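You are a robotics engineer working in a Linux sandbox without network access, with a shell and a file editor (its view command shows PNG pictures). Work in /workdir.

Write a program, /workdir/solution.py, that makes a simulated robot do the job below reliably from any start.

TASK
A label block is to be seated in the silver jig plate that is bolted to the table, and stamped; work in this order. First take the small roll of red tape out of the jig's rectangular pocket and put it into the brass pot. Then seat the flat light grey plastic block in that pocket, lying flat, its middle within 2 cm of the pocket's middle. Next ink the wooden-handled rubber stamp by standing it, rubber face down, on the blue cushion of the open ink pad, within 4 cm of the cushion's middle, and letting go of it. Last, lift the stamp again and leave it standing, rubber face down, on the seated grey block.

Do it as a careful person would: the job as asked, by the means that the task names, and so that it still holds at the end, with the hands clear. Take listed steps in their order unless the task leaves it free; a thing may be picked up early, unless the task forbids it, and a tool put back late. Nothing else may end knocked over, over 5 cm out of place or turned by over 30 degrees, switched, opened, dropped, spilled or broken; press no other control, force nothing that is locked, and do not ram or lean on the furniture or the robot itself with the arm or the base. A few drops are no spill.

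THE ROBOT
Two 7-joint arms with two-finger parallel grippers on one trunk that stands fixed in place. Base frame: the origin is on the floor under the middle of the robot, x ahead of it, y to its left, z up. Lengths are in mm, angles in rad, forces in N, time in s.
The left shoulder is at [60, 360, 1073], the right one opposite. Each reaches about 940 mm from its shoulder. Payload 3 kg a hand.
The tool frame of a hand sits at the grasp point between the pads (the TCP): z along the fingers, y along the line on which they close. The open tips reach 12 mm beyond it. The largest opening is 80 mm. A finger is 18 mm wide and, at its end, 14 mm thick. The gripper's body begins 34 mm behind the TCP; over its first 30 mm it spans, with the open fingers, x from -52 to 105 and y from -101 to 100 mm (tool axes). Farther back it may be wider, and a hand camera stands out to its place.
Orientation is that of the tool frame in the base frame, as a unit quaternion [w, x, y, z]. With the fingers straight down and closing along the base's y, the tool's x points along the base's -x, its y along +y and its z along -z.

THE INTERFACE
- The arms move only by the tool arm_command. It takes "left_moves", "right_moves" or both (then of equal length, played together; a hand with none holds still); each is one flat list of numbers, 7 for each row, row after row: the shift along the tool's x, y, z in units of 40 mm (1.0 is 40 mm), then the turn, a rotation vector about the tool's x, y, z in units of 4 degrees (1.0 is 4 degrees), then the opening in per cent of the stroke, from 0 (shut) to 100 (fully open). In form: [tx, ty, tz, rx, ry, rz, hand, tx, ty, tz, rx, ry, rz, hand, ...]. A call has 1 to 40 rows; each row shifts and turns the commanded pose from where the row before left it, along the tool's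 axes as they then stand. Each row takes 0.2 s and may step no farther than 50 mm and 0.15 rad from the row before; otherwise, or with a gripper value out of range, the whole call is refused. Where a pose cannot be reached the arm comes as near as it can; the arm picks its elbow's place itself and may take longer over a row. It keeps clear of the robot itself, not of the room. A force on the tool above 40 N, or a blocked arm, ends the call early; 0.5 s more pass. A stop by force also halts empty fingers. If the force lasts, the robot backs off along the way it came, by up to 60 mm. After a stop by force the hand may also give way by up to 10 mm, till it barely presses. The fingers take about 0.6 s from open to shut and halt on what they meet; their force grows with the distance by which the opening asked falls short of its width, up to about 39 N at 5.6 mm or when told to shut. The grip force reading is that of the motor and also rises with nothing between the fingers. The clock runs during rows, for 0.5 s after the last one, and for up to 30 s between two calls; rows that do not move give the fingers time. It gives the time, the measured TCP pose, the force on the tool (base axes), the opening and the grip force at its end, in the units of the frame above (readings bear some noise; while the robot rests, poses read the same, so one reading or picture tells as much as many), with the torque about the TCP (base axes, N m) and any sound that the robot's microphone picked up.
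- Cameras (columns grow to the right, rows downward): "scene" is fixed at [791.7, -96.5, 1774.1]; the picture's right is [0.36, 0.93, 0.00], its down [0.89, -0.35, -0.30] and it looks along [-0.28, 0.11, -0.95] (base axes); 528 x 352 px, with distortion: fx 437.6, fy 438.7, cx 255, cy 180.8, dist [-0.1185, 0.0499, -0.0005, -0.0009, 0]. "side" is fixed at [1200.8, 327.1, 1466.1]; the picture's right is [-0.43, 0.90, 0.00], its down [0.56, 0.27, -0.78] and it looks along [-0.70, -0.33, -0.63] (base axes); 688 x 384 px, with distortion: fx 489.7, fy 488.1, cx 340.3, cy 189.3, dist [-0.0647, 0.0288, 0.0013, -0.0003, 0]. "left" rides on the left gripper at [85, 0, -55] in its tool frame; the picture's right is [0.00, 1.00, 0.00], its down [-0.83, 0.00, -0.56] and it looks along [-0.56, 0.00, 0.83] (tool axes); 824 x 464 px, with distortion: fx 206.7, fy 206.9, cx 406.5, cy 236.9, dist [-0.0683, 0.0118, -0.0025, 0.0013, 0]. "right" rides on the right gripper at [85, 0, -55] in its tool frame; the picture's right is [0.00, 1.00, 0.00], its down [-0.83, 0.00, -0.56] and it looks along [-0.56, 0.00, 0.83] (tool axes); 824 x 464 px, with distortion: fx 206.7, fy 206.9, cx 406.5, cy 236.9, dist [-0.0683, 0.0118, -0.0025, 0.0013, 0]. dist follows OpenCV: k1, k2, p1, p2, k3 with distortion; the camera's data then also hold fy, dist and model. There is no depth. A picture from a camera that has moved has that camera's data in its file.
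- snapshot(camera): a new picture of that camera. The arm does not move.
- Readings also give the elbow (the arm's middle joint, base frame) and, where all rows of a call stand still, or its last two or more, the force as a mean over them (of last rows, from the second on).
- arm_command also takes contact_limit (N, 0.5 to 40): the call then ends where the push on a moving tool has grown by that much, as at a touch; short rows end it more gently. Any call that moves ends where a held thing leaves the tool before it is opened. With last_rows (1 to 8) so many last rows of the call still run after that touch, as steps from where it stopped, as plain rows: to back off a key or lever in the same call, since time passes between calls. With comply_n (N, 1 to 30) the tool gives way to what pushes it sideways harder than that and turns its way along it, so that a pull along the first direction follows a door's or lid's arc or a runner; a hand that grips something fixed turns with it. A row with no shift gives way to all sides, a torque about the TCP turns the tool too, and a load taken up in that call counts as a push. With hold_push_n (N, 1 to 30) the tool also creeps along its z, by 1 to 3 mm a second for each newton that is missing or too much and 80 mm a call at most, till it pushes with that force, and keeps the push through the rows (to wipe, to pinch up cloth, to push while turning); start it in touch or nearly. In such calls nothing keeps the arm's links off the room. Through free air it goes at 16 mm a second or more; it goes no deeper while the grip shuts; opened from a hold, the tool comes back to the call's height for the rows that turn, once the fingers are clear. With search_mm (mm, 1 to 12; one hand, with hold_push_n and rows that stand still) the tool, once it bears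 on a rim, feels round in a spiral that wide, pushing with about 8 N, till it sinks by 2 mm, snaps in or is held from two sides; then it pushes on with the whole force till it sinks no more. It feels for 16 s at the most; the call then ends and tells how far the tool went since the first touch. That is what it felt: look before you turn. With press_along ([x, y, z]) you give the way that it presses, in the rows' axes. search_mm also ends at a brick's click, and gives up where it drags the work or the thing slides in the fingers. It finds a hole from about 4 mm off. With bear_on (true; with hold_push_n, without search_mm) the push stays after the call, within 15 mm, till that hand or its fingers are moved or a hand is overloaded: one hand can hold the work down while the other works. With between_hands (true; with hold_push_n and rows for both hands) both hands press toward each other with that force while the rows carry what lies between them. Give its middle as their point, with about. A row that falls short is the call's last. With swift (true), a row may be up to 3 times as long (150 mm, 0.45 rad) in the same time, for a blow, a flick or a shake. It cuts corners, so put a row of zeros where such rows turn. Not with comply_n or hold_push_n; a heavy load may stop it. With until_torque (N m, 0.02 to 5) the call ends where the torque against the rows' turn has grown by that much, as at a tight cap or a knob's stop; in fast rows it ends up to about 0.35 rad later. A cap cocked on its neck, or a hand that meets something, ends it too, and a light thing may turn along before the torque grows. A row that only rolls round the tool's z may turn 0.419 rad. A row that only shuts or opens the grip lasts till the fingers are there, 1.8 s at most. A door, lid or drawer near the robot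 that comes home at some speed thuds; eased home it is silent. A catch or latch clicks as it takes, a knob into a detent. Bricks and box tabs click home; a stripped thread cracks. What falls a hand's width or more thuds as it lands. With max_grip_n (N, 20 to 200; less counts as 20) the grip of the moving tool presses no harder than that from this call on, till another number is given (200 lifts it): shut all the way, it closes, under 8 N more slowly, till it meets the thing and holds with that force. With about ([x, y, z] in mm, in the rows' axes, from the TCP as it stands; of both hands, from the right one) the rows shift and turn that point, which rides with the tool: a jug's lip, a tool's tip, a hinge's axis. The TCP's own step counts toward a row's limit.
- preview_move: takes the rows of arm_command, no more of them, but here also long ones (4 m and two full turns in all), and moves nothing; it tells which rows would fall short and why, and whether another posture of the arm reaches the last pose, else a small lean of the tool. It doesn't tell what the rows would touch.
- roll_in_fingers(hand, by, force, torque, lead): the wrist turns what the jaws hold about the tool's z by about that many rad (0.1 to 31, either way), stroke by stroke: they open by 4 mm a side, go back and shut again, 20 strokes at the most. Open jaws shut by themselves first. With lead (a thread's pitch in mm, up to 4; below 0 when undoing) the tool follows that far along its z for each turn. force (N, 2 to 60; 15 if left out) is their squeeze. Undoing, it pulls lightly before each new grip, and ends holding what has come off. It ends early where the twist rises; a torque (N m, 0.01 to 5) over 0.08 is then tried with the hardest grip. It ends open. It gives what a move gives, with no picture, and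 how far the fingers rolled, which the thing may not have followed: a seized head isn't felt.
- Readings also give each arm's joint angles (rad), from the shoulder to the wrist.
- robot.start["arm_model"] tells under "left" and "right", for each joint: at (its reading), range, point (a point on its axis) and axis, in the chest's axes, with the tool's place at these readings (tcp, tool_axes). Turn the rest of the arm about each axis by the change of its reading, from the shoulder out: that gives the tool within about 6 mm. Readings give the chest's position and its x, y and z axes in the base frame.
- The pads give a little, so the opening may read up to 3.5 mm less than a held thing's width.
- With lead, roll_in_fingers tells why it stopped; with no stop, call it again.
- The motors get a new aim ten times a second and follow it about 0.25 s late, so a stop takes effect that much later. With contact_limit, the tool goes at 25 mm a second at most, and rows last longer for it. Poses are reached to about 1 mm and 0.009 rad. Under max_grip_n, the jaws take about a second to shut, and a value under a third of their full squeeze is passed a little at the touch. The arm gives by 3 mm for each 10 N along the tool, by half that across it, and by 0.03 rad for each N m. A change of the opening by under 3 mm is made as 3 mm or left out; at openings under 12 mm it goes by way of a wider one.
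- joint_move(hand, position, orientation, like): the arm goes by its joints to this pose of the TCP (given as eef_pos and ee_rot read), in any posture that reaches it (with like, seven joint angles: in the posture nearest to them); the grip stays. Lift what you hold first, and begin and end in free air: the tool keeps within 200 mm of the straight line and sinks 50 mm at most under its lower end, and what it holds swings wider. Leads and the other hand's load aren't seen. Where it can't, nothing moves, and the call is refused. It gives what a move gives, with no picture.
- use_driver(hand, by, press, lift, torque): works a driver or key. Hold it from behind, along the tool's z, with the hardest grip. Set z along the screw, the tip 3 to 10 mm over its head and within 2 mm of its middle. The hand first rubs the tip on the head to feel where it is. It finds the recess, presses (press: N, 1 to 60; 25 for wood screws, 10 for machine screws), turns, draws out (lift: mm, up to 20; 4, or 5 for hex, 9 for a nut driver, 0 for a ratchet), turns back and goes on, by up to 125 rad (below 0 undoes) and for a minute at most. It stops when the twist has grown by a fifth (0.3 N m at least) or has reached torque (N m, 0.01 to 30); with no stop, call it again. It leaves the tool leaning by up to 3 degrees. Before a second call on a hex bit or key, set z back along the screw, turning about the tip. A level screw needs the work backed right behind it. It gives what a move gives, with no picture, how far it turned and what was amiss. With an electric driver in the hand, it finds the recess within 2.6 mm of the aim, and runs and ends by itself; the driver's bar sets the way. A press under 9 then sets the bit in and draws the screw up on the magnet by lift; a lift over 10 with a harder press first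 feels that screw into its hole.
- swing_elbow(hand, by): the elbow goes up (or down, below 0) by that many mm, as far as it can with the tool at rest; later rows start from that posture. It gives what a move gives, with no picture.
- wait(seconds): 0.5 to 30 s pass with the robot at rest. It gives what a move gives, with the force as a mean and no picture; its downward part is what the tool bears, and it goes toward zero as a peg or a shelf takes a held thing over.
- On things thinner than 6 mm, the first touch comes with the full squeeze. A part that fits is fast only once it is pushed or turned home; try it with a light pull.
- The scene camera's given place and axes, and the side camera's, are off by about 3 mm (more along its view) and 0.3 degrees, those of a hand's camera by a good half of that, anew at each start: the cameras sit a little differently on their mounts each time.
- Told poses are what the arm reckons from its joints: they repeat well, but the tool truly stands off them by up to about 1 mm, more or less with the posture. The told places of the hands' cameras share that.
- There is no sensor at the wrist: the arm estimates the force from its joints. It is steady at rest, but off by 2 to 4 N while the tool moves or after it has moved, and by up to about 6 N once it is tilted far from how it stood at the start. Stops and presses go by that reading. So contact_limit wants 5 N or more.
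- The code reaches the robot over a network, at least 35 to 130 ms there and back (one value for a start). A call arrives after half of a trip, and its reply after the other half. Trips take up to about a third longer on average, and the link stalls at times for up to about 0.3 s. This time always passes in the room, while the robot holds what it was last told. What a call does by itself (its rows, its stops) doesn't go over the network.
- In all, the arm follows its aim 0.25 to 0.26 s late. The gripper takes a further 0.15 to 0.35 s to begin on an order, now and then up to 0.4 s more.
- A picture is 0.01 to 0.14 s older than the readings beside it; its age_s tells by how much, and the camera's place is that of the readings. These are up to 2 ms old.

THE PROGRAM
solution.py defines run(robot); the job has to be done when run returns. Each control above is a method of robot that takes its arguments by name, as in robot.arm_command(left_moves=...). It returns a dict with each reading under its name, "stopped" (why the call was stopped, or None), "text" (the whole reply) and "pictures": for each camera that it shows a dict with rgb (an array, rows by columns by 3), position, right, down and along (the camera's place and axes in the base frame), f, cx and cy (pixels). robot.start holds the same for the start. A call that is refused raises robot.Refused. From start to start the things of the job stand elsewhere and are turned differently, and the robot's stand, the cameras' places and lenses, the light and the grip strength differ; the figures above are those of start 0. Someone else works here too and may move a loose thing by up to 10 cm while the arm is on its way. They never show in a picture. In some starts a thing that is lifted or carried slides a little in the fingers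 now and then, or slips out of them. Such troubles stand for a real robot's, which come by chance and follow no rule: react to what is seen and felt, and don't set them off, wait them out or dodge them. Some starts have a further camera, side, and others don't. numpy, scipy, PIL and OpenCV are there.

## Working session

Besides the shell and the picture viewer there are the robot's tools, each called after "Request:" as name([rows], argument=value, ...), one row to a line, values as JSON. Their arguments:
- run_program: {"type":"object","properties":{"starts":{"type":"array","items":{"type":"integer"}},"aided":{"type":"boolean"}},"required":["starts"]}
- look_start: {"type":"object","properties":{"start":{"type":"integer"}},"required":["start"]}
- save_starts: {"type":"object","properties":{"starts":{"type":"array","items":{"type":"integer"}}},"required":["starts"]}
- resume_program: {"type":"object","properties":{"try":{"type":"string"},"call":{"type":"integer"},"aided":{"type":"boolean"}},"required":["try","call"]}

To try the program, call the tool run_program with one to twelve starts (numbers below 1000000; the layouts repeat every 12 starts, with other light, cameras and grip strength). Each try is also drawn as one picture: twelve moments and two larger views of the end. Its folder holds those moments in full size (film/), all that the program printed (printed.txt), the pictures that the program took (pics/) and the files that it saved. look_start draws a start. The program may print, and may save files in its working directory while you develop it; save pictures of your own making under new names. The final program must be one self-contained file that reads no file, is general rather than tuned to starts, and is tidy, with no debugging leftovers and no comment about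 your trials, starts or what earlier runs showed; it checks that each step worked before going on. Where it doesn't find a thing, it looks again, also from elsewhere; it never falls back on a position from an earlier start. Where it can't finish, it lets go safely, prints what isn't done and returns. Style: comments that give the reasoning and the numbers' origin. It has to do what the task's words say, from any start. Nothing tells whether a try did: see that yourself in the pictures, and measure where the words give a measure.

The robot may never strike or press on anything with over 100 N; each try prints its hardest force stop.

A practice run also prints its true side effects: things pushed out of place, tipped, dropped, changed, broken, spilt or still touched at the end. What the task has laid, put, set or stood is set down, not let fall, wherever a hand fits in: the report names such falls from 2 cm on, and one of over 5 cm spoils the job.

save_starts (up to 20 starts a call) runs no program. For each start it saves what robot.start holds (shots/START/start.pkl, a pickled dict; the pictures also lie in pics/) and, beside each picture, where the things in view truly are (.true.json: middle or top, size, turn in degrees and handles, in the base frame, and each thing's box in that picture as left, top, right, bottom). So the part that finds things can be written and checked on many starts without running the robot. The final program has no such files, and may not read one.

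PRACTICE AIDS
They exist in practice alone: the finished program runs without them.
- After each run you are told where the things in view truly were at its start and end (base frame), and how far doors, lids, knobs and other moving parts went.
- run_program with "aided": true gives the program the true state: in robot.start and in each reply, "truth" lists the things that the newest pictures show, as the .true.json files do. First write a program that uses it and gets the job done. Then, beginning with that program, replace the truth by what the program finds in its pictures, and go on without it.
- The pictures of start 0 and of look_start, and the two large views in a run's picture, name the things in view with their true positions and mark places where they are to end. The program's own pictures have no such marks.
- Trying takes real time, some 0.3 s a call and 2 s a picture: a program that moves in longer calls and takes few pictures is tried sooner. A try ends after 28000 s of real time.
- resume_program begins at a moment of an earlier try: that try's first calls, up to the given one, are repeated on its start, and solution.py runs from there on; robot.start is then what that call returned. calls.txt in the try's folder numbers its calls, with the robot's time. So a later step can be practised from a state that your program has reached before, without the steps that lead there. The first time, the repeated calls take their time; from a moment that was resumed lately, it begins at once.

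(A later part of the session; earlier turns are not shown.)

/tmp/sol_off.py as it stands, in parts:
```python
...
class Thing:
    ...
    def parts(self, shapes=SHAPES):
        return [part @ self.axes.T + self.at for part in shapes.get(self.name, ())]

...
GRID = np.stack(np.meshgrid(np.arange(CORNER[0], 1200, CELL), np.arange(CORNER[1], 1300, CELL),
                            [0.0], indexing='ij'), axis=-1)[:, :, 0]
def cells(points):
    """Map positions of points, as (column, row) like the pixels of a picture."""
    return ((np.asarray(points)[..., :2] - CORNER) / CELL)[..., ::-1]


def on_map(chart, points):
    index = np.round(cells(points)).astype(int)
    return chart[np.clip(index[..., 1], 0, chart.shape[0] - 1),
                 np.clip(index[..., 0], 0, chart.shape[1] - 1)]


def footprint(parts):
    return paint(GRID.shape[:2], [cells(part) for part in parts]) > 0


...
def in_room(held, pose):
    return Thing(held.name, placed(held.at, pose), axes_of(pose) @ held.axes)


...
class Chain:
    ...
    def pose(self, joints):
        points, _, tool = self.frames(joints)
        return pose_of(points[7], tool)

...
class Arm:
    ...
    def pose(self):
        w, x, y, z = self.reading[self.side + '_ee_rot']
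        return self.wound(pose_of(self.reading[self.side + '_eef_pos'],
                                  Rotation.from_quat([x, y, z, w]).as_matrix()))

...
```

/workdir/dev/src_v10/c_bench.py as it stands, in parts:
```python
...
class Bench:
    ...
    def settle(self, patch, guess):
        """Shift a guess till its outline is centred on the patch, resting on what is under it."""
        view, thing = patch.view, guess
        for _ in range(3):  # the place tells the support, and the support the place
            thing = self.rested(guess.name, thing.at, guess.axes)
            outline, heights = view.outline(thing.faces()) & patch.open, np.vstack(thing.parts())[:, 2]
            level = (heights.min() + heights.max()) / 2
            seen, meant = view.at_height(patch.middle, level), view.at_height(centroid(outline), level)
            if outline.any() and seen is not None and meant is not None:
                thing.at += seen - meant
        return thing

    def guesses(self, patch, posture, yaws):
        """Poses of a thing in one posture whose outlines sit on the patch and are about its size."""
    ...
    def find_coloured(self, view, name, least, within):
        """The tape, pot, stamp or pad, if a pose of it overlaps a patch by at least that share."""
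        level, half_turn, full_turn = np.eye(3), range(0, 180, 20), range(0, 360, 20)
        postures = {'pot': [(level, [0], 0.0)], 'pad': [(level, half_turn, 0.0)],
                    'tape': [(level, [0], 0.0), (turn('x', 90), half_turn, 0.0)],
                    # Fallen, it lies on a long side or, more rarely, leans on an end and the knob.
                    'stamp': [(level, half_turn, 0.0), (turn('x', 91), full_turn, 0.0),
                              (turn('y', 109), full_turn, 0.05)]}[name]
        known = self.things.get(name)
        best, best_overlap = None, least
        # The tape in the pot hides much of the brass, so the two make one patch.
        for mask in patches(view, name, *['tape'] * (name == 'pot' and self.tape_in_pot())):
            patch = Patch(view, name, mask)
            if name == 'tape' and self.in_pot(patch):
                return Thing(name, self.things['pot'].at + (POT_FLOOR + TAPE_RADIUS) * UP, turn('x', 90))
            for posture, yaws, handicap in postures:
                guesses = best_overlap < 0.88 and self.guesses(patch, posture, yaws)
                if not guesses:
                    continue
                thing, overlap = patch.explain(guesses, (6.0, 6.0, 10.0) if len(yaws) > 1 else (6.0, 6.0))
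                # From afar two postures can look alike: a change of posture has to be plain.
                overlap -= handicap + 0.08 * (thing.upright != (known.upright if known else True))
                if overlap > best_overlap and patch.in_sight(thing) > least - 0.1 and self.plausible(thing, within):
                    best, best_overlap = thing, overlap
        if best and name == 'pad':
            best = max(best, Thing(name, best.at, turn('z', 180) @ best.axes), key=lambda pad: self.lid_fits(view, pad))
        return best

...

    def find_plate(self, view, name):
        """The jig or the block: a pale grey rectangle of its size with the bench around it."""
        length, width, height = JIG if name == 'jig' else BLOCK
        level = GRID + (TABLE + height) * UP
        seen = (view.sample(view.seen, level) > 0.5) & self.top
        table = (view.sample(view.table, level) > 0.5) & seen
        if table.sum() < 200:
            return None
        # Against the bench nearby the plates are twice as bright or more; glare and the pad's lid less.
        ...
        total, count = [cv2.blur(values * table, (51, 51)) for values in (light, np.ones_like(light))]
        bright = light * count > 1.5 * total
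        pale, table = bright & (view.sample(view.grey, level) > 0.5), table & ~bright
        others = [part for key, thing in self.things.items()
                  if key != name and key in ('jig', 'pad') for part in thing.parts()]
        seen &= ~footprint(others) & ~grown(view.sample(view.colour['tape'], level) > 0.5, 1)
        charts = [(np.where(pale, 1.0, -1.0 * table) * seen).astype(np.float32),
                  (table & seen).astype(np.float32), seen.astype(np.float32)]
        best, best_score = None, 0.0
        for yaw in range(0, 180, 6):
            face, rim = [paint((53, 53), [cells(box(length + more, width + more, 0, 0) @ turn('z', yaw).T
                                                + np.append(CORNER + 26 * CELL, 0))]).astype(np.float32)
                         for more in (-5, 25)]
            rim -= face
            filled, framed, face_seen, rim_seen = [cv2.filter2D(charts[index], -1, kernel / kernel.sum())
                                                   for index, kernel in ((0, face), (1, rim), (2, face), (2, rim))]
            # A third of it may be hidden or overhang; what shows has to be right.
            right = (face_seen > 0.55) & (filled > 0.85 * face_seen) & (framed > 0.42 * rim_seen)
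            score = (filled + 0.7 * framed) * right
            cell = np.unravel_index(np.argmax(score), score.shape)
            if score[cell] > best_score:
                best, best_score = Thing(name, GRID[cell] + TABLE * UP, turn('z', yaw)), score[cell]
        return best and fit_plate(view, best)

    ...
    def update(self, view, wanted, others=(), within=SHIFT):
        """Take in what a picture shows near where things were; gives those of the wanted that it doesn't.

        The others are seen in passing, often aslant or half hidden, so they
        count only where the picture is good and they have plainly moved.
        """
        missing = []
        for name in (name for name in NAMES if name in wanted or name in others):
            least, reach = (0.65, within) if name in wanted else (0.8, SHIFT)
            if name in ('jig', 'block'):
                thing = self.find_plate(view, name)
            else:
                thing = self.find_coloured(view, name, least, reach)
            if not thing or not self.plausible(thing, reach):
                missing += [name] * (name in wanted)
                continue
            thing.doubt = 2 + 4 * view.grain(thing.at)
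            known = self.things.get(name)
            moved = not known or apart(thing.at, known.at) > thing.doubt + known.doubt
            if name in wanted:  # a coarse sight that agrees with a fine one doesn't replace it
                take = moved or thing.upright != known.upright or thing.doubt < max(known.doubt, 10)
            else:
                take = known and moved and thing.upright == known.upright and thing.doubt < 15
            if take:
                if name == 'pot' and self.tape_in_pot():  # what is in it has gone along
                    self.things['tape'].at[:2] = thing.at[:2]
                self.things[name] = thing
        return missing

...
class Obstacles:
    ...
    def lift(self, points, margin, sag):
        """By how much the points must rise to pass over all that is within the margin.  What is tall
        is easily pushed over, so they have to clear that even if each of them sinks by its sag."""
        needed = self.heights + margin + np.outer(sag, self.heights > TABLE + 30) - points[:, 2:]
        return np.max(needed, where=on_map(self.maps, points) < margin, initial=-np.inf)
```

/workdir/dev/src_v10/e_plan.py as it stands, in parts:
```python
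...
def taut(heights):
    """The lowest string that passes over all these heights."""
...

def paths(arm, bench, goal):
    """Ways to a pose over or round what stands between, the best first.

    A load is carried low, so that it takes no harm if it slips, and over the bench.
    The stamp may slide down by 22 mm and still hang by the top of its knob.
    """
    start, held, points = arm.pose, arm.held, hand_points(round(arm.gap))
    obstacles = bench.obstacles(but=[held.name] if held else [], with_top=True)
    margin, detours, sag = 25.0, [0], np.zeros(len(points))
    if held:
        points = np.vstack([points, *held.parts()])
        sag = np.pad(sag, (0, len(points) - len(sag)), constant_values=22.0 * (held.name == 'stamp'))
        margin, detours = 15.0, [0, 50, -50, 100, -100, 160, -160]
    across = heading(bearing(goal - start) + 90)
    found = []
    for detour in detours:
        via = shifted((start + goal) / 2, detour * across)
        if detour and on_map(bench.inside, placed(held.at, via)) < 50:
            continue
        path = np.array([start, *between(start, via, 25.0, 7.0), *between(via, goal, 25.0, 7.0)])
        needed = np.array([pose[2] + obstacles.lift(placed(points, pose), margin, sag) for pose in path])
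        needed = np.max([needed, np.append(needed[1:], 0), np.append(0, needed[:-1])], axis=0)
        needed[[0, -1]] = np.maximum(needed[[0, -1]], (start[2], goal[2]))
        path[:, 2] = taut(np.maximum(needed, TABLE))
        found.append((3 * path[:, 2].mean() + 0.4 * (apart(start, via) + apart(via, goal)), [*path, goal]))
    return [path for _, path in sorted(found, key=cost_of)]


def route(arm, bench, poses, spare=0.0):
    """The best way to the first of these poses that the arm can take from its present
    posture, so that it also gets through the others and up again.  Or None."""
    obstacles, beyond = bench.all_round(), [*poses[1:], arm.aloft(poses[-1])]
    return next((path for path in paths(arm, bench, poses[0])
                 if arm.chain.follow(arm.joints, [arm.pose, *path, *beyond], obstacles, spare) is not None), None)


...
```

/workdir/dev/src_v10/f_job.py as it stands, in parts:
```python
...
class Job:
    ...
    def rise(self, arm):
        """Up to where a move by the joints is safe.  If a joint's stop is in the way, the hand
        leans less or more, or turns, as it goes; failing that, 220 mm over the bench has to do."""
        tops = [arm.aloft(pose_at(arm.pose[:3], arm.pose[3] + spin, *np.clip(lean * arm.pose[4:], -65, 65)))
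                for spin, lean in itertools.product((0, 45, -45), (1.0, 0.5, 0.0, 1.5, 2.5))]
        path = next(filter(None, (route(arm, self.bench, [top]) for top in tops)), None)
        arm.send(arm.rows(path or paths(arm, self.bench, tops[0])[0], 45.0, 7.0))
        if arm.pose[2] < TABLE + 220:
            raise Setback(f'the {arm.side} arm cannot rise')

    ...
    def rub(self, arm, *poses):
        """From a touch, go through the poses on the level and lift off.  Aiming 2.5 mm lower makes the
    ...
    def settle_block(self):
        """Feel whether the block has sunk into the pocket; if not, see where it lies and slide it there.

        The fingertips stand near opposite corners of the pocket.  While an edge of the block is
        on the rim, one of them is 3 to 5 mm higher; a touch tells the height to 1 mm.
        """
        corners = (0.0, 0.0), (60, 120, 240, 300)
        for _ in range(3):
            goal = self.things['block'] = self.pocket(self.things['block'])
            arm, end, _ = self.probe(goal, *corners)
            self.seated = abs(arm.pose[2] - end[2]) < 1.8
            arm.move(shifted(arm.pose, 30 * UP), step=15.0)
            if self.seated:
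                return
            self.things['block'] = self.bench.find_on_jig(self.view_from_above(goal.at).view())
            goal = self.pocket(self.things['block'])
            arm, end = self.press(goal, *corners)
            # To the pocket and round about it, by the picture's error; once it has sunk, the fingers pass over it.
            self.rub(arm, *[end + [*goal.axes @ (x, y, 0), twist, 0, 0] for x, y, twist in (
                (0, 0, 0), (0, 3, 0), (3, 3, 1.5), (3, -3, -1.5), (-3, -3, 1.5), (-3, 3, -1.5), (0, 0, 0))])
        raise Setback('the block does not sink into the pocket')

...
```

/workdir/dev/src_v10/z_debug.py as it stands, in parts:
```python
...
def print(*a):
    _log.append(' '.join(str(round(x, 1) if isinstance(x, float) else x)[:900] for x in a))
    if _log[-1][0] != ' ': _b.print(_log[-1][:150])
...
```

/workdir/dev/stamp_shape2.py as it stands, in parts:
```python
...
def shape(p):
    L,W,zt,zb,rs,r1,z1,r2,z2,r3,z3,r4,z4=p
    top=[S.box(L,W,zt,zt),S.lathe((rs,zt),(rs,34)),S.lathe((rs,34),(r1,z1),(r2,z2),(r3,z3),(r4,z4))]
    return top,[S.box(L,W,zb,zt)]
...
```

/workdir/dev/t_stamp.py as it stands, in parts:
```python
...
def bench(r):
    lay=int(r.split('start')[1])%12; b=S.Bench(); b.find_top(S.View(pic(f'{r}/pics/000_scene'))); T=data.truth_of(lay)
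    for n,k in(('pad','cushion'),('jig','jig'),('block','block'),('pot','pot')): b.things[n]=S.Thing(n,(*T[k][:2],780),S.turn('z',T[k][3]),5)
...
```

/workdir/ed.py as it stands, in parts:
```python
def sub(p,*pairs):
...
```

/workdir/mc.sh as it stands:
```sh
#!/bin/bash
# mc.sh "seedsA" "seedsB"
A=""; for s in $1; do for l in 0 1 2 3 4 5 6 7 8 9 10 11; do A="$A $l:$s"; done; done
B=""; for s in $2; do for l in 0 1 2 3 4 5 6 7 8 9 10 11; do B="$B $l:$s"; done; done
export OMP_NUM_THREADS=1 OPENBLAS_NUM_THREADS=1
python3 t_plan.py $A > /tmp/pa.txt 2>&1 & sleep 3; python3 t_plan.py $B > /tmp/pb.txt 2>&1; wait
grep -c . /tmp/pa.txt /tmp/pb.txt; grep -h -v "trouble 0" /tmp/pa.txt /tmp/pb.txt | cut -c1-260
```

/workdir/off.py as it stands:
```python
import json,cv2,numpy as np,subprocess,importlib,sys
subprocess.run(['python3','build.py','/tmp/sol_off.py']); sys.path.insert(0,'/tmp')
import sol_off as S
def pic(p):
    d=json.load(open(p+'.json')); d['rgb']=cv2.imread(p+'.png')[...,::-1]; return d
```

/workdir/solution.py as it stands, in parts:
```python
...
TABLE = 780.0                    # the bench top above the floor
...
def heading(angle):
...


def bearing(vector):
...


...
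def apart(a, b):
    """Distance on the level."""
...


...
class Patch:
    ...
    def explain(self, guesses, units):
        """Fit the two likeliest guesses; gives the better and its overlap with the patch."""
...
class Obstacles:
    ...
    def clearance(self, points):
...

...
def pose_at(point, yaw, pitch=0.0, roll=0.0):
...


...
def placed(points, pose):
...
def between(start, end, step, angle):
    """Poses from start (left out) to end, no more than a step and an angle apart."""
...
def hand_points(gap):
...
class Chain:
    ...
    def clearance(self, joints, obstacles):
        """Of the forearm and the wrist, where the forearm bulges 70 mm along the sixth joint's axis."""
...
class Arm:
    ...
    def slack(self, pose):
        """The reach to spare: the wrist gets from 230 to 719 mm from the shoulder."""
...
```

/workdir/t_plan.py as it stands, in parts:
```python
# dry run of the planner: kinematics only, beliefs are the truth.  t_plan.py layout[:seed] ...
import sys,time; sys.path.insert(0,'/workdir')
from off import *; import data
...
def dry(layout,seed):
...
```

```bash
cd /workdir; cat > dev/t_carry.py <<'E'
# how high and how near the edge loads are carried, in dry runs
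import sys; sys.path.insert(0,'/workdir'); ARGS=sys.argv[1:]
import t_plan; from t_plan import *
ALL={}
def hook(job,f):
    put=f.put; tr=[]; ALL[cur]=(job,tr,dict(job.things))
    def p(side,q):
        put(side,q); arm=[a for a in job.arms if a.side==side][0]
        if arm.held:
            th=S.in_room(arm.held,arm.chain.pose(q)); pts=np.vstack(th.parts())
            tr.append((th.name,pts.mean(0),pts[:,2].min()-780,float(S.on_map(job.bench.inside,pts.mean(0)))))
    f.put=p
t_plan.HOOK=hook; tiles=[]
for cur in ARGS[1:]:
    l,_,s=cur.partition(':'); dry(int(l),int(s or 0)); job,tr,things=ALL[cur]; out=''
    for n in('tape','stamp'):
        t=np.array([x[2:] for x in tr if x[0]==n])
        if len(t): out+=f"  {n}: rows {len(t)} mean h {t[:,0].mean():.0f} max {t[:,0].max():.0f} risky {np.sum(t[:,1]<t[:,0]+60)}"
    print(out)
    b=job.bench; im=np.zeros(S.GRID.shape[:2]+(3,),np.uint8); im[b.top]=(40,40,90); im[b.fixtures[0][1]==0]=(120,120,120)
    for n,t in things.items(): im[S.footprint(t.parts())]=(160,160,100)
    im=cv2.resize(im,None,fx=2,fy=2,interpolation=0)
    for n,p,h,e in tr: cv2.circle(im,tuple((S.cells(p)*2).astype(int)),1,(0,int(np.clip(300-2.5*h,0,255)),255) if n=='stamp' else (255,int(np.clip(300-2.5*h,0,255)),0),-1)
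    c=(S.cells(b.things['pot'].at)*2).astype(int); im=cv2.copyMakeBorder(im,200,200,200,200,0)[c[1]+100:c[1]+330,c[0]:c[0]+380]; cv2.putText(im,cur,(5,15),0,.5,(255,255,255)); tiles.append(im)
while len(tiles)%3: tiles.append(tiles[0]*0)
cv2.imwrite(ARGS[0],np.vstack([np.hstack(tiles[i:i+3]) for i in range(0,len(tiles),3)]))
E
export OMP_NUM_THREADS=1; (python3 dev/t_carry.py /tmp/c1.png 0 1 2 3 4 5 > /tmp/a.txt 2>&1 & sleep 4; python3 dev/t_carry.py /tmp/c2.png 6 7 8 9 10 11 > /tmp/b.txt 2>&1; wait); cat /tmp/a.txt /tmp/b.txt | paste - - | cut -c1-200; cp /tmp/a.txt /tmp/a_old.txt; cp /tmp/b.txt /tmp/b_old.txt
```

```text
0:0 All done. tL tL sL sL  press 1 hops 3 rows 616 link 36 fix 38 cpu 13 trouble 0 	  tape: rows 101 mean h 56 max 96 risky 68  stamp: rows 81 mean h 62 max 117 risky 45
1:0 All done. tR tL sL sL  press 1 hops 2 rows 603 link 32 fix 29 cpu 14 trouble 0 	  tape: rows 57 mean h 47 max 96 risky 8  stamp: rows 78 mean h 37 max 48 risky 43
2:0 All done. tR tR sL sL  press 1 hops 5 rows 546 link 59 fix 29 cpu 12 trouble 0 	  tape: rows 53 mean h 45 max 96 risky 4  stamp: rows 78 mean h 37 max 47 risky 0
3:0 All done. tL tR sR sR  press 1 hops 2 rows 639 link 44 fix 38 cpu 14 trouble 0 	  tape: rows 69 mean h 43 max 96 risky 0  stamp: rows 87 mean h 58 max 117 risky 58
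4:0 All done. tR tL sL sL  press 1 hops 4 rows 640 link 19 fix 35 cpu 12 trouble 0 	  tape: rows 65 mean h 45 max 96 risky 51  stamp: rows 98 mean h 81 max 118 risky 60
5:0 All done. tR tR sR sR  press 1 hops 0 rows 482 link 36 fix 22 cpu 12 trouble 0 	  tape: rows 59 mean h 46 max 96 risky 0  stamp: rows 92 mean h 56 max 117 risky 48
6:0 All done. tL tL sL sL  press 1 hops 3 rows 602 link 37 fix 38 cpu 11 trouble 0 	  tape: rows 61 mean h 43 max 96 risky 12  stamp: rows 106 mean h 77 max 117 risky 2
7:0 All done. tR tL sR sR  press 1 hops 3 rows 581 link 38 fix 42 cpu 12 trouble 0 	  tape: rows 67 mean h 53 max 96 risky 39  stamp: rows 86 mean h 35 max 47 risky 32
8:0 All done. tR tR sL sL  press 1 hops 3 rows 541 link 54 fix 32 cpu 10 trouble 0 	  tape: rows 64 mean h 45 max 96 risky 15  stamp: rows 87 mean h 67 max 117 risky 2
9:0 All done. tR tL sL sL  press 1 hops 2 rows 648 link 32 fix 55 cpu 12 trouble 0 	  tape: rows 61 mean h 47 max 96 risky 34  stamp: rows 97 mean h 56 max 117 risky 55
10:0 All done. tR tR sL sL  press 1 hops 4 rows 559 link 30 fix 25 cpu 15 trouble 0 	  tape: rows 51 mean h 49 max 96 risky 15  stamp: rows 106 mean h 63 max 83 risky 2
11:0 All done. tR tL sR sR  press 1 hops 2 rows 583 link 40 fix 40 cpu 13 trouble 0 	  tape: rows 65 mean h 44 max 96 risky 6  stamp: rows 98 mean h 81 max 118 risky 70
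```

```bash
cd /workdir; python3 - <<'E'
from ed import sub
import re
s=open('src/e_plan.py').read()
a=s.index('def paths(arm, bench, goal):'); b=s.index('def route(arm, bench, poses')
new='''def lanes(arm, bench, line, level, width):
    """The poses of a straight line, each shifted aside by up to that width so as to risk least if the load slips.

    It may bounce as far as it falls, and then tip over or roll by 80 mm.  So its height
    counts, and all the more where the bench's edge is nearer than that.
    """
    offsets = np.arange(-width, width + 1, 25.0)
    grid = line[:, None] + np.outer(offsets, pose_at(heading(bearing(line[-1] - line[0]) + 90), 0))
    load = np.vstack(arm.held.parts())

    def risk(pose):
        pose = pose_at((*pose[:2], level(pose, 25.0)), *pose[3:])
        body = placed(load, pose)
        fall, edge = body[:, 2].min() - TABLE, on_map(bench.inside, body.mean(axis=0))
        return 20 + fall + 2 * max(fall + 80 - edge, 0) + 100 * max(20 - arm.slack(pose), 0)

    risks, aside = np.apply_along_axis(risk, 2, grid), np.abs(offsets[:, None] - offsets)
    lengths = np.hypot(aside, apart(line[0], line[1])) + 1e6 * (aside > 50)
    totals, choices = 1e9 * np.abs(offsets), []
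    for before, after in zip(risks, risks[1:]):  # the cheapest way into each lane, step by step
        costs = totals + lengths * (before + after[:, None])
        totals = costs.min(axis=1)
        choices.append(costs.argmin(axis=1))
    chosen = itertools.accumulate(choices[::-1], lambda lane, choice: choice[lane], initial=len(offsets) // 2)
    return grid[np.arange(len(line)), list(chosen)[::-1]]


def paths(arm, bench, goal):
    """Ways to a pose over or round what stands between, the best first.

    An empty hand goes straight.  A load is carried low, so that it takes no harm if it
    slips.  The stamp may slide down by 22 mm and still hang by the top of its knob.
    """
    start, held, hand = arm.pose, arm.held, hand_points(round(arm.gap))
    obstacles = bench.obstacles(but=[held.name] if held else [], with_top=True)
    points = np.vstack([hand, *(held.parts() if held else ())])
    sag = 22.0 * (np.arange(len(points)) >= len(hand)) * bool(held and held.name == 'stamp')
    line = np.array([start, *between(start, goal, 25.0, 7.0)])

    def level(pose, margin):
        return max(pose[2] + obstacles.lift(placed(points, pose), margin, sag), min(start[2], goal[2]))

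    for width in (200, 100, 0) if held else (0,):
        way = lanes(arm, bench, line, level, width) if width else line
        path = np.array([start, *(pose for leg in zip(way, way[1:]) for pose in between(*leg, 26.0, 8.0))])
        needed = np.array([level(pose, 15.0 if held else 25.0) for pose in path])
        needed = np.max([needed, np.append(needed[1:], 0), np.append(0, needed[:-1])], axis=0)
        needed[[0, -1]] = np.maximum(needed[[0, -1]], (start[2], goal[2]))
        steps = np.abs(np.subtract.outer(*[np.arange(len(path))] * 2))
        path[:, 2] = np.max(needed - 20 * steps, axis=1) if held else taut(needed)
        yield [*path, goal]


'''
open('src/e_plan.py','w').write(s[:a]+new+s[b:])
sub('f_job.py',("path or paths(arm, self.bench, tops[0])[0]","path or next(paths(arm, self.bench, tops[0]))"),
("""        for _ in range(3):
            goal = self.things['block'] = self.pocket""","""        for span in (3, 5, 7):
            goal = self.things['block'] = self.pocket"""),
("""            self.rub(arm, *[end + [*goal.axes @ (x, y, 0), twist, 0, 0] for x, y, twist in (
                (0, 0, 0), (0, 3, 0), (3, 3, 1.5), (3, -3, -1.5), (-3, -3, 1.5), (-3, 3, -1.5), (0, 0, 0))])""",
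"""            self.rub(arm, *[end + [*goal.axes @ (x, y, 0) * span, twist, 0, 0] for x, y, twist in (
                (0, 0, 0), (0, 1, 0), (1, 1, 1.5), (1, -1, -1.5), (-1, -1, 1.5), (-1, 1, -1.5), (0, 0, 0))])"""))
sub('c_bench.py',("""                thing, overlap = patch.explain(guesses,""","""                if name == 'pad' and known:  # close up it runs out of the picture, and its patch's middle misleads
                    guesses.append(known)
                thing, overlap = patch.explain(guesses,"""),
("def find_plate(self, view, name):","def find_plate(self, view, name, within):"),
("thing = self.find_plate(view, name)","thing = self.find_plate(view, name, reach)"),
("""        best, best_score = None, 0.0
        for yaw in range(0, 180, 6):""","""        known = self.things.get(name)
        near = not known or np.linalg.norm((GRID - known.at)[..., :2], axis=2) < within
        best, best_score = known if name == 'jig' else None, 0.0  # glare may mask the jig, but it is bolted down
        for yaw in range(0, 180, 6):"""),
("score = (filled + 0.7 * framed) * right","score = (filled + 0.7 * framed) * (right & near)"))
E
python3 build.py solution.py src/z_debug.py
export OMP_NUM_THREADS=1; (python3 dev/t_carry.py /tmp/c1.png 0 1 2 3 4 5 > /tmp/a.txt 2>&1 & sleep 4; python3 dev/t_carry.py /tmp/c2.png 6 7 8 9 10 11 > /tmp/b.txt 2>&1; wait); cat /tmp/a.txt /tmp/b.txt | paste - - | cut -c1-200; python3 -c "
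import cv2,numpy as np; cv2.imwrite('/tmp/m.png',np.vstack([cv2.imread('/tmp/c1.png'),cv2.imread('/tmp/c2.png')]))"
```

```text
0:0 All done. tL tL sL sL  press 1 hops 3 rows 672 link 32 fix 38 cpu 14 trouble 0 	  tape: rows 127 mean h 48 max 96 risky 18  stamp: rows 114 mean h 58 max 117 risky 5
1:0 All done. tR tL sL sL  press 1 hops 2 rows 605 link 32 fix 29 cpu 15 trouble 0 	  tape: rows 63 mean h 42 max 96 risky 3  stamp: rows 81 mean h 32 max 47 risky 11
2:0 All done. tR tR sL sL  press 1 hops 4 rows 537 link 64 fix 29 cpu 12 trouble 0 	  tape: rows 58 mean h 43 max 96 risky 3  stamp: rows 76 mean h 32 max 47 risky 0
3:0 All done. tL tR sR sR  press 1 hops 2 rows 663 link 44 fix 38 cpu 14 trouble 0 	  tape: rows 72 mean h 38 max 96 risky 0  stamp: rows 110 mean h 29 max 47 risky 50
4:0 All done. tR tL sL sL  press 1 hops 4 rows 669 link 19 fix 35 cpu 13 trouble 0 	  tape: rows 83 mean h 42 max 96 risky 18  stamp: rows 116 mean h 74 max 118 risky 13
5:0 All done. tR tR sR sR  press 1 hops 0 rows 505 link 45 fix 22 cpu 12 trouble 0 	  tape: rows 65 mean h 41 max 96 risky 0  stamp: rows 107 mean h 45 max 117 risky 20
6:0 All done. tL tL sL sL  press 1 hops 3 rows 618 link 37 fix 38 cpu 12 trouble 0 	  tape: rows 58 mean h 44 max 96 risky 6  stamp: rows 131 mean h 43 max 117 risky 0
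7:0 All done. tR tL sR sR  press 1 hops 3 rows 593 link 38 fix 42 cpu 12 trouble 0 	  tape: rows 75 mean h 46 max 96 risky 31  stamp: rows 96 mean h 30 max 47 risky 14
8:0 All done. tR tR sL sL  press 1 hops 3 rows 556 link 54 fix 32 cpu 11 trouble 0 	  tape: rows 67 mean h 42 max 96 risky 8  stamp: rows 103 mean h 52 max 117 risky 0
9:0 All done. tR tL sL sL  press 1 hops 2 rows 670 link 32 fix 55 cpu 13 trouble 0 	  tape: rows 77 mean h 43 max 96 risky 6  stamp: rows 110 mean h 30 max 47 risky 24
10:0 All done. tR tR sL sL  press 1 hops 4 rows 580 link 30 fix 25 cpu 16 trouble 0 	  tape: rows 60 mean h 41 max 96 risky 13  stamp: rows 120 mean h 41 max 83 risky 3
11:0 All done. tR tL sR sR  press 1 hops 2 rows 602 link 40 fix 40 cpu 14 trouble 0 	  tape: rows 78 mean h 41 max 96 risky 5  stamp: rows 110 mean h 54 max 118 risky 49
```

View /tmp/m.png

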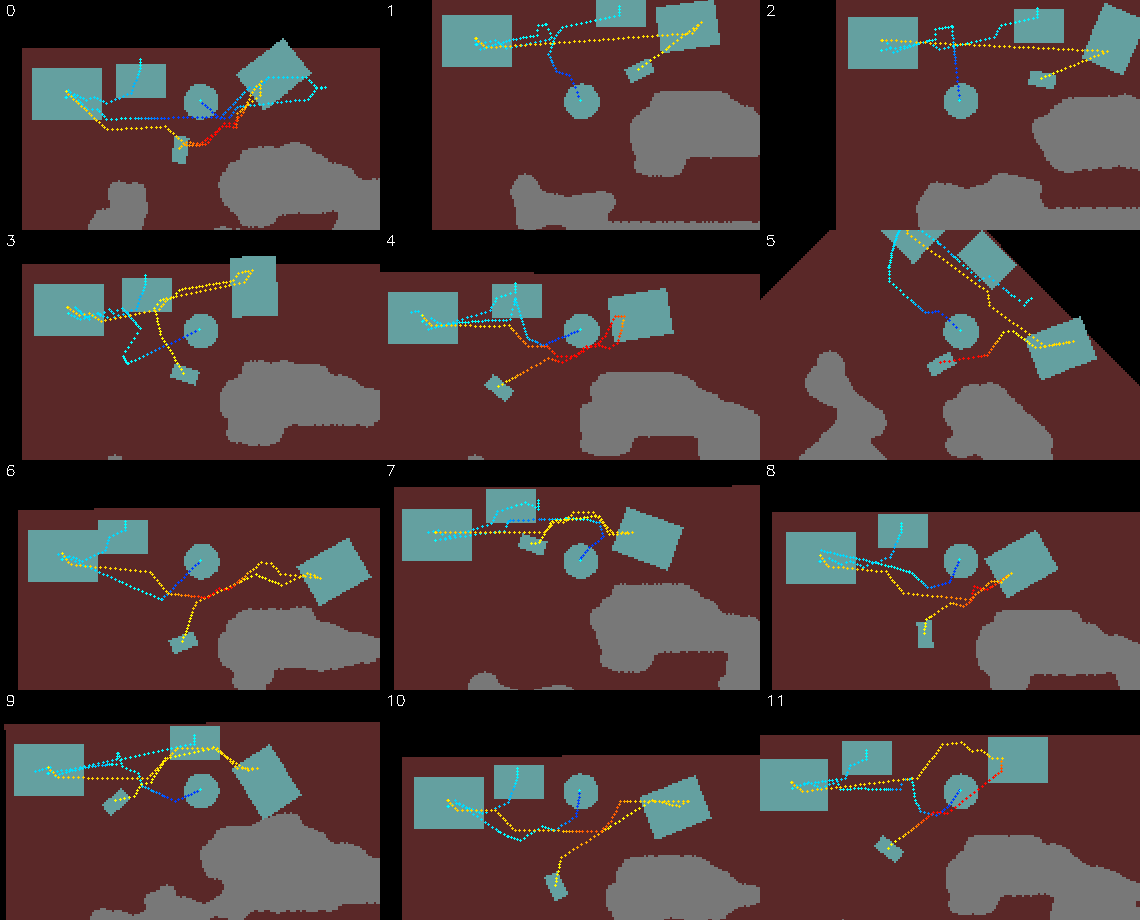

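```bash
cd /workdir; python3 - <<'E'
from ed import sub
sub('e_plan.py',("""    It may bounce as far as it falls, and then tip over or roll by 80 mm.  So its height
    counts, and all the more where the bench's edge is nearer than that.
""","""    The farther it falls, the worse it lands.  It ends some 40 mm away by tipping over, and half its
    fall more by bouncing; going over the bench's edge can't be made good, so that counts the most.
"""),("return 20 + fall + 2 * max(fall + 80 - edge, 0) + 100 * max(20 - arm.slack(pose), 0)",
"return 20 + fall + 700 * np.exp(-(edge / (40 + fall / 2)) ** 2) + 100 * max(20 - arm.slack(pose), 0)"))
E
python3 build.py solution.py src/z_debug.py
export OMP_NUM_THREADS=1; (python3 dev/t_carry.py /tmp/c1.png 0 1 2 3 4 5 > /tmp/a.txt 2>&1 & sleep 4; python3 dev/t_carry.py /tmp/c2.png 6 7 8 9 10 11 > /tmp/b.txt 2>&1; wait); cat /tmp/a.txt /tmp/b.txt | paste - - | cut -c1-200 | sed 's/press.*trouble//'; python3 -c "
import cv2,numpy as np; cv2.imwrite('/tmp/m.png',np.vstack([cv2.imread('/tmp/c1.png'),cv2.imread('/tmp/c2.png')]))"
```

```text
0:0 All done. tL tL sL sL   0 	  tape: rows 128 mean h 46 max 96 risky 19  stamp: rows 114 mean h 58 max 117 risky 5
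1:0 All done. tR tL sL sL   0 	  tape: rows 62 mean h 42 max 96 risky 3  stamp: rows 85 mean h 32 max 47 risky 11
2:0 All done. tR tR sL sL   0 	  tape: rows 58 mean h 43 max 96 risky 3  stamp: rows 80 mean h 33 max 47 risky 0
3:0 All done. tL tR sR sR   0 	  tape: rows 72 mean h 39 max 96 risky 0  stamp: rows 99 mean h 54 max 117 risky 50
4:0 All done. tR tL sL sL   0 	  tape: rows 83 mean h 42 max 96 risky 18  stamp: rows 112 mean h 73 max 118 risky 24
5:0 All done. tR tR sR sR   0 	  tape: rows 65 mean h 41 max 96 risky 0  stamp: rows 111 mean h 44 max 117 risky 20
6:0 All done. tL tL sL sL   0 	  tape: rows 58 mean h 44 max 96 risky 6  stamp: rows 131 mean h 43 max 117 risky 0
7:0 All done. tR tL sR sR   0 	  tape: rows 71 mean h 55 max 96 risky 34  stamp: rows 100 mean h 30 max 47 risky 17
8:0 All done. tR tR sL sL   0 	  tape: rows 63 mean h 43 max 96 risky 8  stamp: rows 93 mean h 40 max 69 risky 0
9:0 All done. tR tL sL sL   0 	  tape: rows 73 mean h 43 max 96 risky 6  stamp: rows 114 mean h 49 max 117 risky 8
10:0 All done. tR tR sL sL   0 	  tape: rows 60 mean h 41 max 96 risky 13  stamp: rows 120 mean h 41 max 83 risky 3
11:0 All done. tR tL sR sR   0 	  tape: rows 70 mean h 43 max 96 risky 9  stamp: rows 117 mean h 70 max 118 risky 43
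```

View /tmp/m.png

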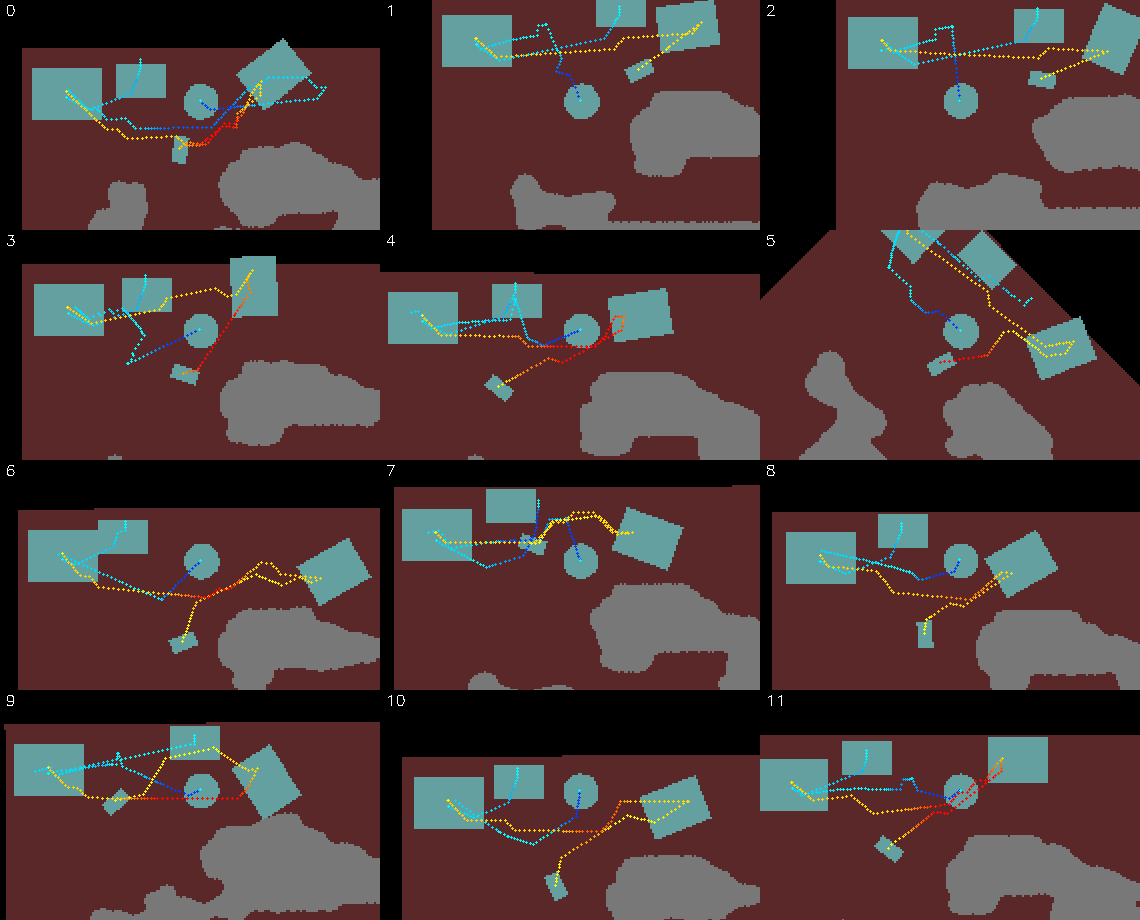

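```bash
cd /workdir; python3 - <<'E'
from ed import sub
sub('e_plan.py',("def lanes(arm, bench, line, level, width):","def lanes(arm, bench, obstacles, line, level, width):"),
("lanes(arm, bench, line, level, width) if","lanes(arm, bench, obstacles, line, level, width) if"),
("""    The farther it falls, the worse it lands.  It ends some 40 mm away by tipping over, and half its
    fall more by bouncing; going over the bench's edge can't be made good, so that counts the most.
""","""    The farther it falls, the worse it lands, and worse still on something tall.  It ends some 40 mm away by
    tipping over, and half its fall more by bouncing; going over the bench's edge can't be made good at all.
"""),("""        fall, edge = body[:, 2].min() - TABLE, on_map(bench.inside, body.mean(axis=0))
        return 20 + fall + 700 * np.exp(-(edge / (40 + fall / 2)) ** 2) + 100 * max(20 - arm.slack(pose), 0)
""","""        fall, under = body[:, 2].min() - TABLE, np.append(body[:, :2].mean(axis=0), TABLE + 60)
        return (20 + fall + 400 * (obstacles.clearance(under[None]) < 15) + 100 * max(20 - arm.slack(pose), 0)
                + 700 * np.exp(-(on_map(bench.inside, under) / (40 + fall / 2)) ** 2))
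"""))
E
python3 build.py solution.py src/z_debug.py
export OMP_NUM_THREADS=1; (python3 dev/t_carry.py /tmp/c1.png 0 1 2 3 4 5 > /tmp/a.txt 2>&1 & sleep 4; python3 dev/t_carry.py /tmp/c2.png 6 7 8 9 10 11 > /tmp/b.txt 2>&1; wait); cat /tmp/a.txt /tmp/b.txt | paste - - | cut -c1-200 | sed 's/press.*trouble//'; python3 -c "
import cv2,numpy as np; cv2.imwrite('/tmp/m.png',np.vstack([cv2.imread('/tmp/c1.png'),cv2.imread('/tmp/c2.png')]))"
```

```text
0:0 All done. tL tL sL sL   0 	  tape: rows 130 mean h 46 max 96 risky 18  stamp: rows 114 mean h 58 max 117 risky 5
1:0 All done. tR tL sL sL   0 	  tape: rows 69 mean h 40 max 96 risky 3  stamp: rows 85 mean h 32 max 47 risky 11
2:0 All done. tR tR sL sL   0 	  tape: rows 67 mean h 41 max 96 risky 3  stamp: rows 80 mean h 33 max 47 risky 0
3:0 All done. tL tR sR sR   0 	  tape: rows 72 mean h 39 max 96 risky 0  stamp: rows 101 mean h 52 max 117 risky 50
4:0 All done. tR tL sL sL   0 	  tape: rows 83 mean h 42 max 96 risky 18  stamp: rows 116 mean h 73 max 118 risky 10
5:0 All done. tR tR sR sR   0 	  tape: rows 69 mean h 42 max 96 risky 0  stamp: rows 111 mean h 44 max 117 risky 20
6:0 All done. tL tL sL sL   0 	  tape: rows 58 mean h 44 max 96 risky 6  stamp: rows 131 mean h 43 max 117 risky 0
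7:0 All done. tR tL sR sR   0 	  tape: rows 78 mean h 51 max 96 risky 34  stamp: rows 100 mean h 30 max 47 risky 17
8:0 All done. tR tR sL sL   0 	  tape: rows 67 mean h 42 max 96 risky 8  stamp: rows 93 mean h 40 max 69 risky 0
9:0 All done. tR tL sL sL   0 	  tape: rows 77 mean h 43 max 96 risky 6  stamp: rows 110 mean h 30 max 47 risky 24
10:0 All done. tR tR sL sL   0 	  tape: rows 60 mean h 41 max 96 risky 12  stamp: rows 120 mean h 41 max 83 risky 3
11:0 All done. tR tL sR sR   0 	  tape: rows 78 mean h 41 max 96 risky 5  stamp: rows 114 mean h 74 max 117 risky 53
```

View /tmp/m.png

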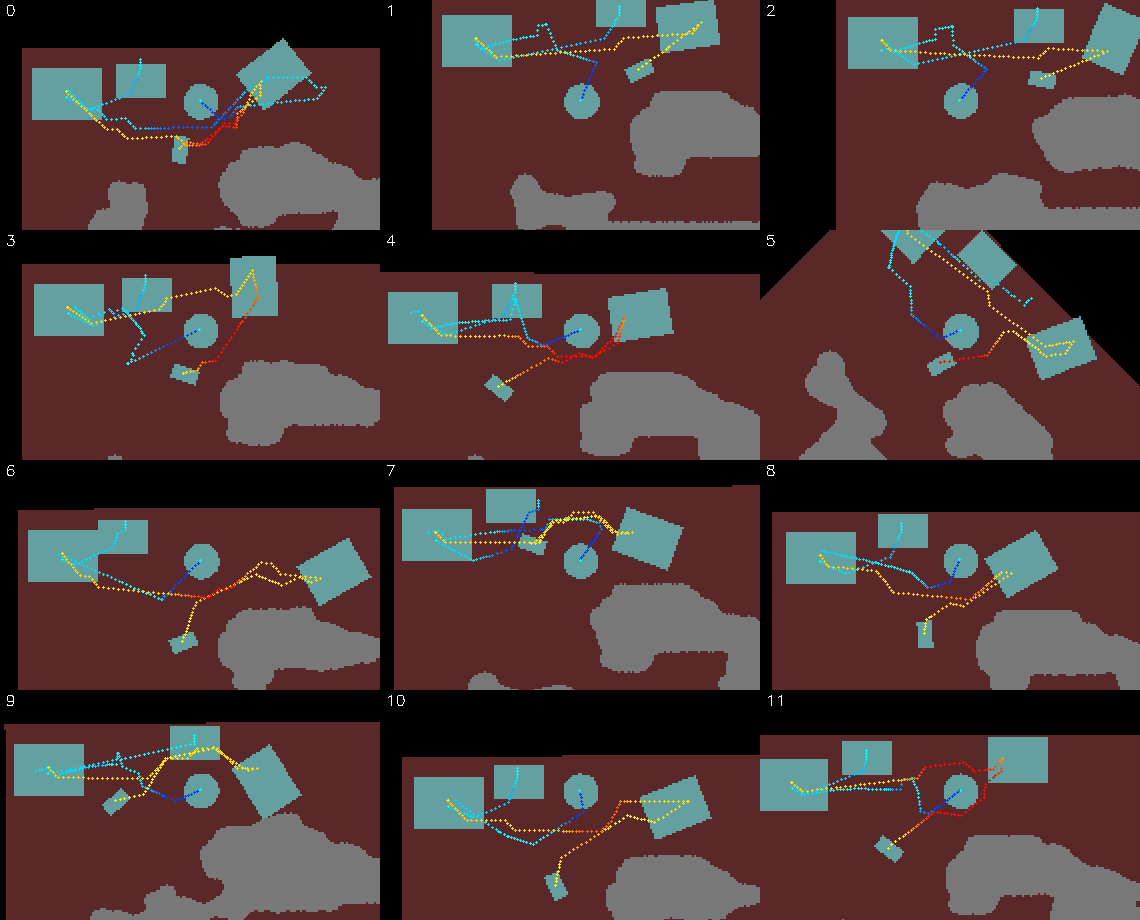

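```bash
cd /workdir; python3 - <<'E'
from ed import sub
sub('e_plan.py',("""        return (20 + fall + 400 * (obstacles.clearance(under[None]) < 15) + 100 * max(20 - arm.slack(pose), 0)
""","""        over_tall = obstacles.clearance(under[None]) < 15 and apart(under, line[-1]) > 70  # other than its goal
        return (20 + fall + 300 * over_tall + 100 * max(10 - arm.slack(pose), 0)
"""))
E
python3 build.py solution.py src/z_debug.py
cat > /tmp/t.py <<'E'
import sys; sys.path.insert(0,'/workdir')
import t_plan; from t_plan import *
L=S.lanes
def lanes(arm,bench,obstacles,line,level,width):
    r=L(arm,bench,obstacles,line,level,width)
    if arm.held.name=='stamp' and len(line)>8: print(width,line[0],line[-1],[int(S.apart(a,b)*np.sign(b[0]-a[0])) for a,b in zip(line,r)])
    return r
S.lanes=lanes
for l in (11,3): dry(l,0)
E
OMP_NUM_THREADS=1 python3 /tmp/t.py | uniq | cut -c1-230
```

```text
200 [873.  -9. 860.  60.  45.   0.] [648. 276. 879.  17.  45.   0.] [0, 0, 0, 0, 0, 0, 0, 25, 50, 50, 50, 50, 50, 25, 25, 0]
200 [648. 275. 873.  30.  30.  -0.] [ 710. -250.  887.  110.   30.    0.] [0, 25, 50, 74, 74, 74, 74, 74, 99, 99, 99, 99, 99, 99, 99, 74, 49, 50, 49, 50, 50, 25, 0]
11:0 All done. tR tL sR sR  press 1 hops 2 rows 605 link 39 fix 40 cpu 14 trouble 0 
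200 [773.  39. 860.  90.  45.  -0.] [517. 211. 879. 112.  45.   0.] [0, 25, 25, 50, 50, 50, 50, 50, 50, 50, 50, 50, 25, 0]
200 [517. 211. 873. 105.   0.  -0.] [ 610. -250.  887.  102.    0.    0.] [0, 24, 50, 50, 24, 24, 24, 24, 24, 24, 49, 50, 50, 49, 49, 49, 50, 50, 24, 0]
3:0 All done. tL tR sR sR  press 1 hops 2 rows 654 link 44 fix 38 cpu 14 trouble 0 
```

```bash
cd /workdir; cp -r src dev/src_v11; timeout 570 ./mc.sh "1 100 200" "3 101 201"
```

```text
/tmp/pa.txt:36
/tmp/pb.txt:36
10:100 All done. tR tR  press 0 hops 1 rows 202 link 22 fix 106 cpu 9 trouble 2 put tape [ 693. -131.  790.] upright 5.0 A setback: no hand can take the tape on.
0:101 All done. tL tL  press 0 hops 0 rows 248 link 99 fix 48 cpu 8 trouble 2 put tape [664.  73. 811.] lying 5.0 A setback: no hand can take the tape on.
3:201 All done. dL dL sR sR  press 0 hops 0 rows 401 link 43 fix 32 cpu 13 trouble 4 put stamp [716. 159. 797.] lying 10.0 A setback: no hand can take the stamp on.
```

```bash
cd /workdir; timeout 570 ./mc.sh "2 202 303" "4 203 307"
```

```text
/tmp/pa.txt:36
/tmp/pb.txt:36
4:2 Not done: inking the stamp; standing the tR tL  press 1 hops 2 rows 465 link 19 fix 35 cpu 11 trouble 10 moved stamp [887.  -9. 780.] [956. -70. 780.] A setback: no hand can take the stamp on.
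10:2 Not done: inking the stamp; standing the tR tR  press 1 hops 2 rows 370 link 30 fix 106 cpu 14 trouble 10 moved stamp [871.  18. 780.] [906. -18. 780.] A setback: no hand can take the stamp on.
4:303 All done. tR tL sL sL  press 1 hops 5 rows 637 link 32 fix 44 cpu 14 trouble 2 mixed {'pad': array([617., 261.]), 'jig': array([ 710., -200.]), 'block': array([675.,  -6.]), 'pot': array([765., 130.]), 'tape': array([ 709., -182.]), 'stamp': array([873.,
11:303 All done. tR tL sL sR  press 1 hops 4 rows 674 link 40 fix 42 cpu 14 trouble 2 mixed {'pad': array([617., 211.]), 'jig': array([ 710., -250.]), 'block': array([675., -56.]), 'pot': array([765.,  80.]), 'tape': array([ 709., -232.]), 'stamp': array([873.
0:203 All done. dL sL  press 0 hops 2 rows 184 link 34 fix 75 cpu 4 trouble 2 put stamp [680.  51. 815.] lying 15.984498977661133 A setback: no hand can take the stamp on.
8:203 All done. dL sR sR sL  press 0 hops 3 rows 423 link 17 fix 30 cpu 10 trouble 2 put stamp [821.  55. 815.] lying 76.89148712158203 A setback: no hand can take the stamp on.
10:203 All done. sL sL sL  press 0 hops 1 rows 291 link 24 fix 10 cpu 9 trouble 2 put stamp [851. 119. 815.] lying 17.984500885009766 A setback: no hand can take the stamp on.
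```

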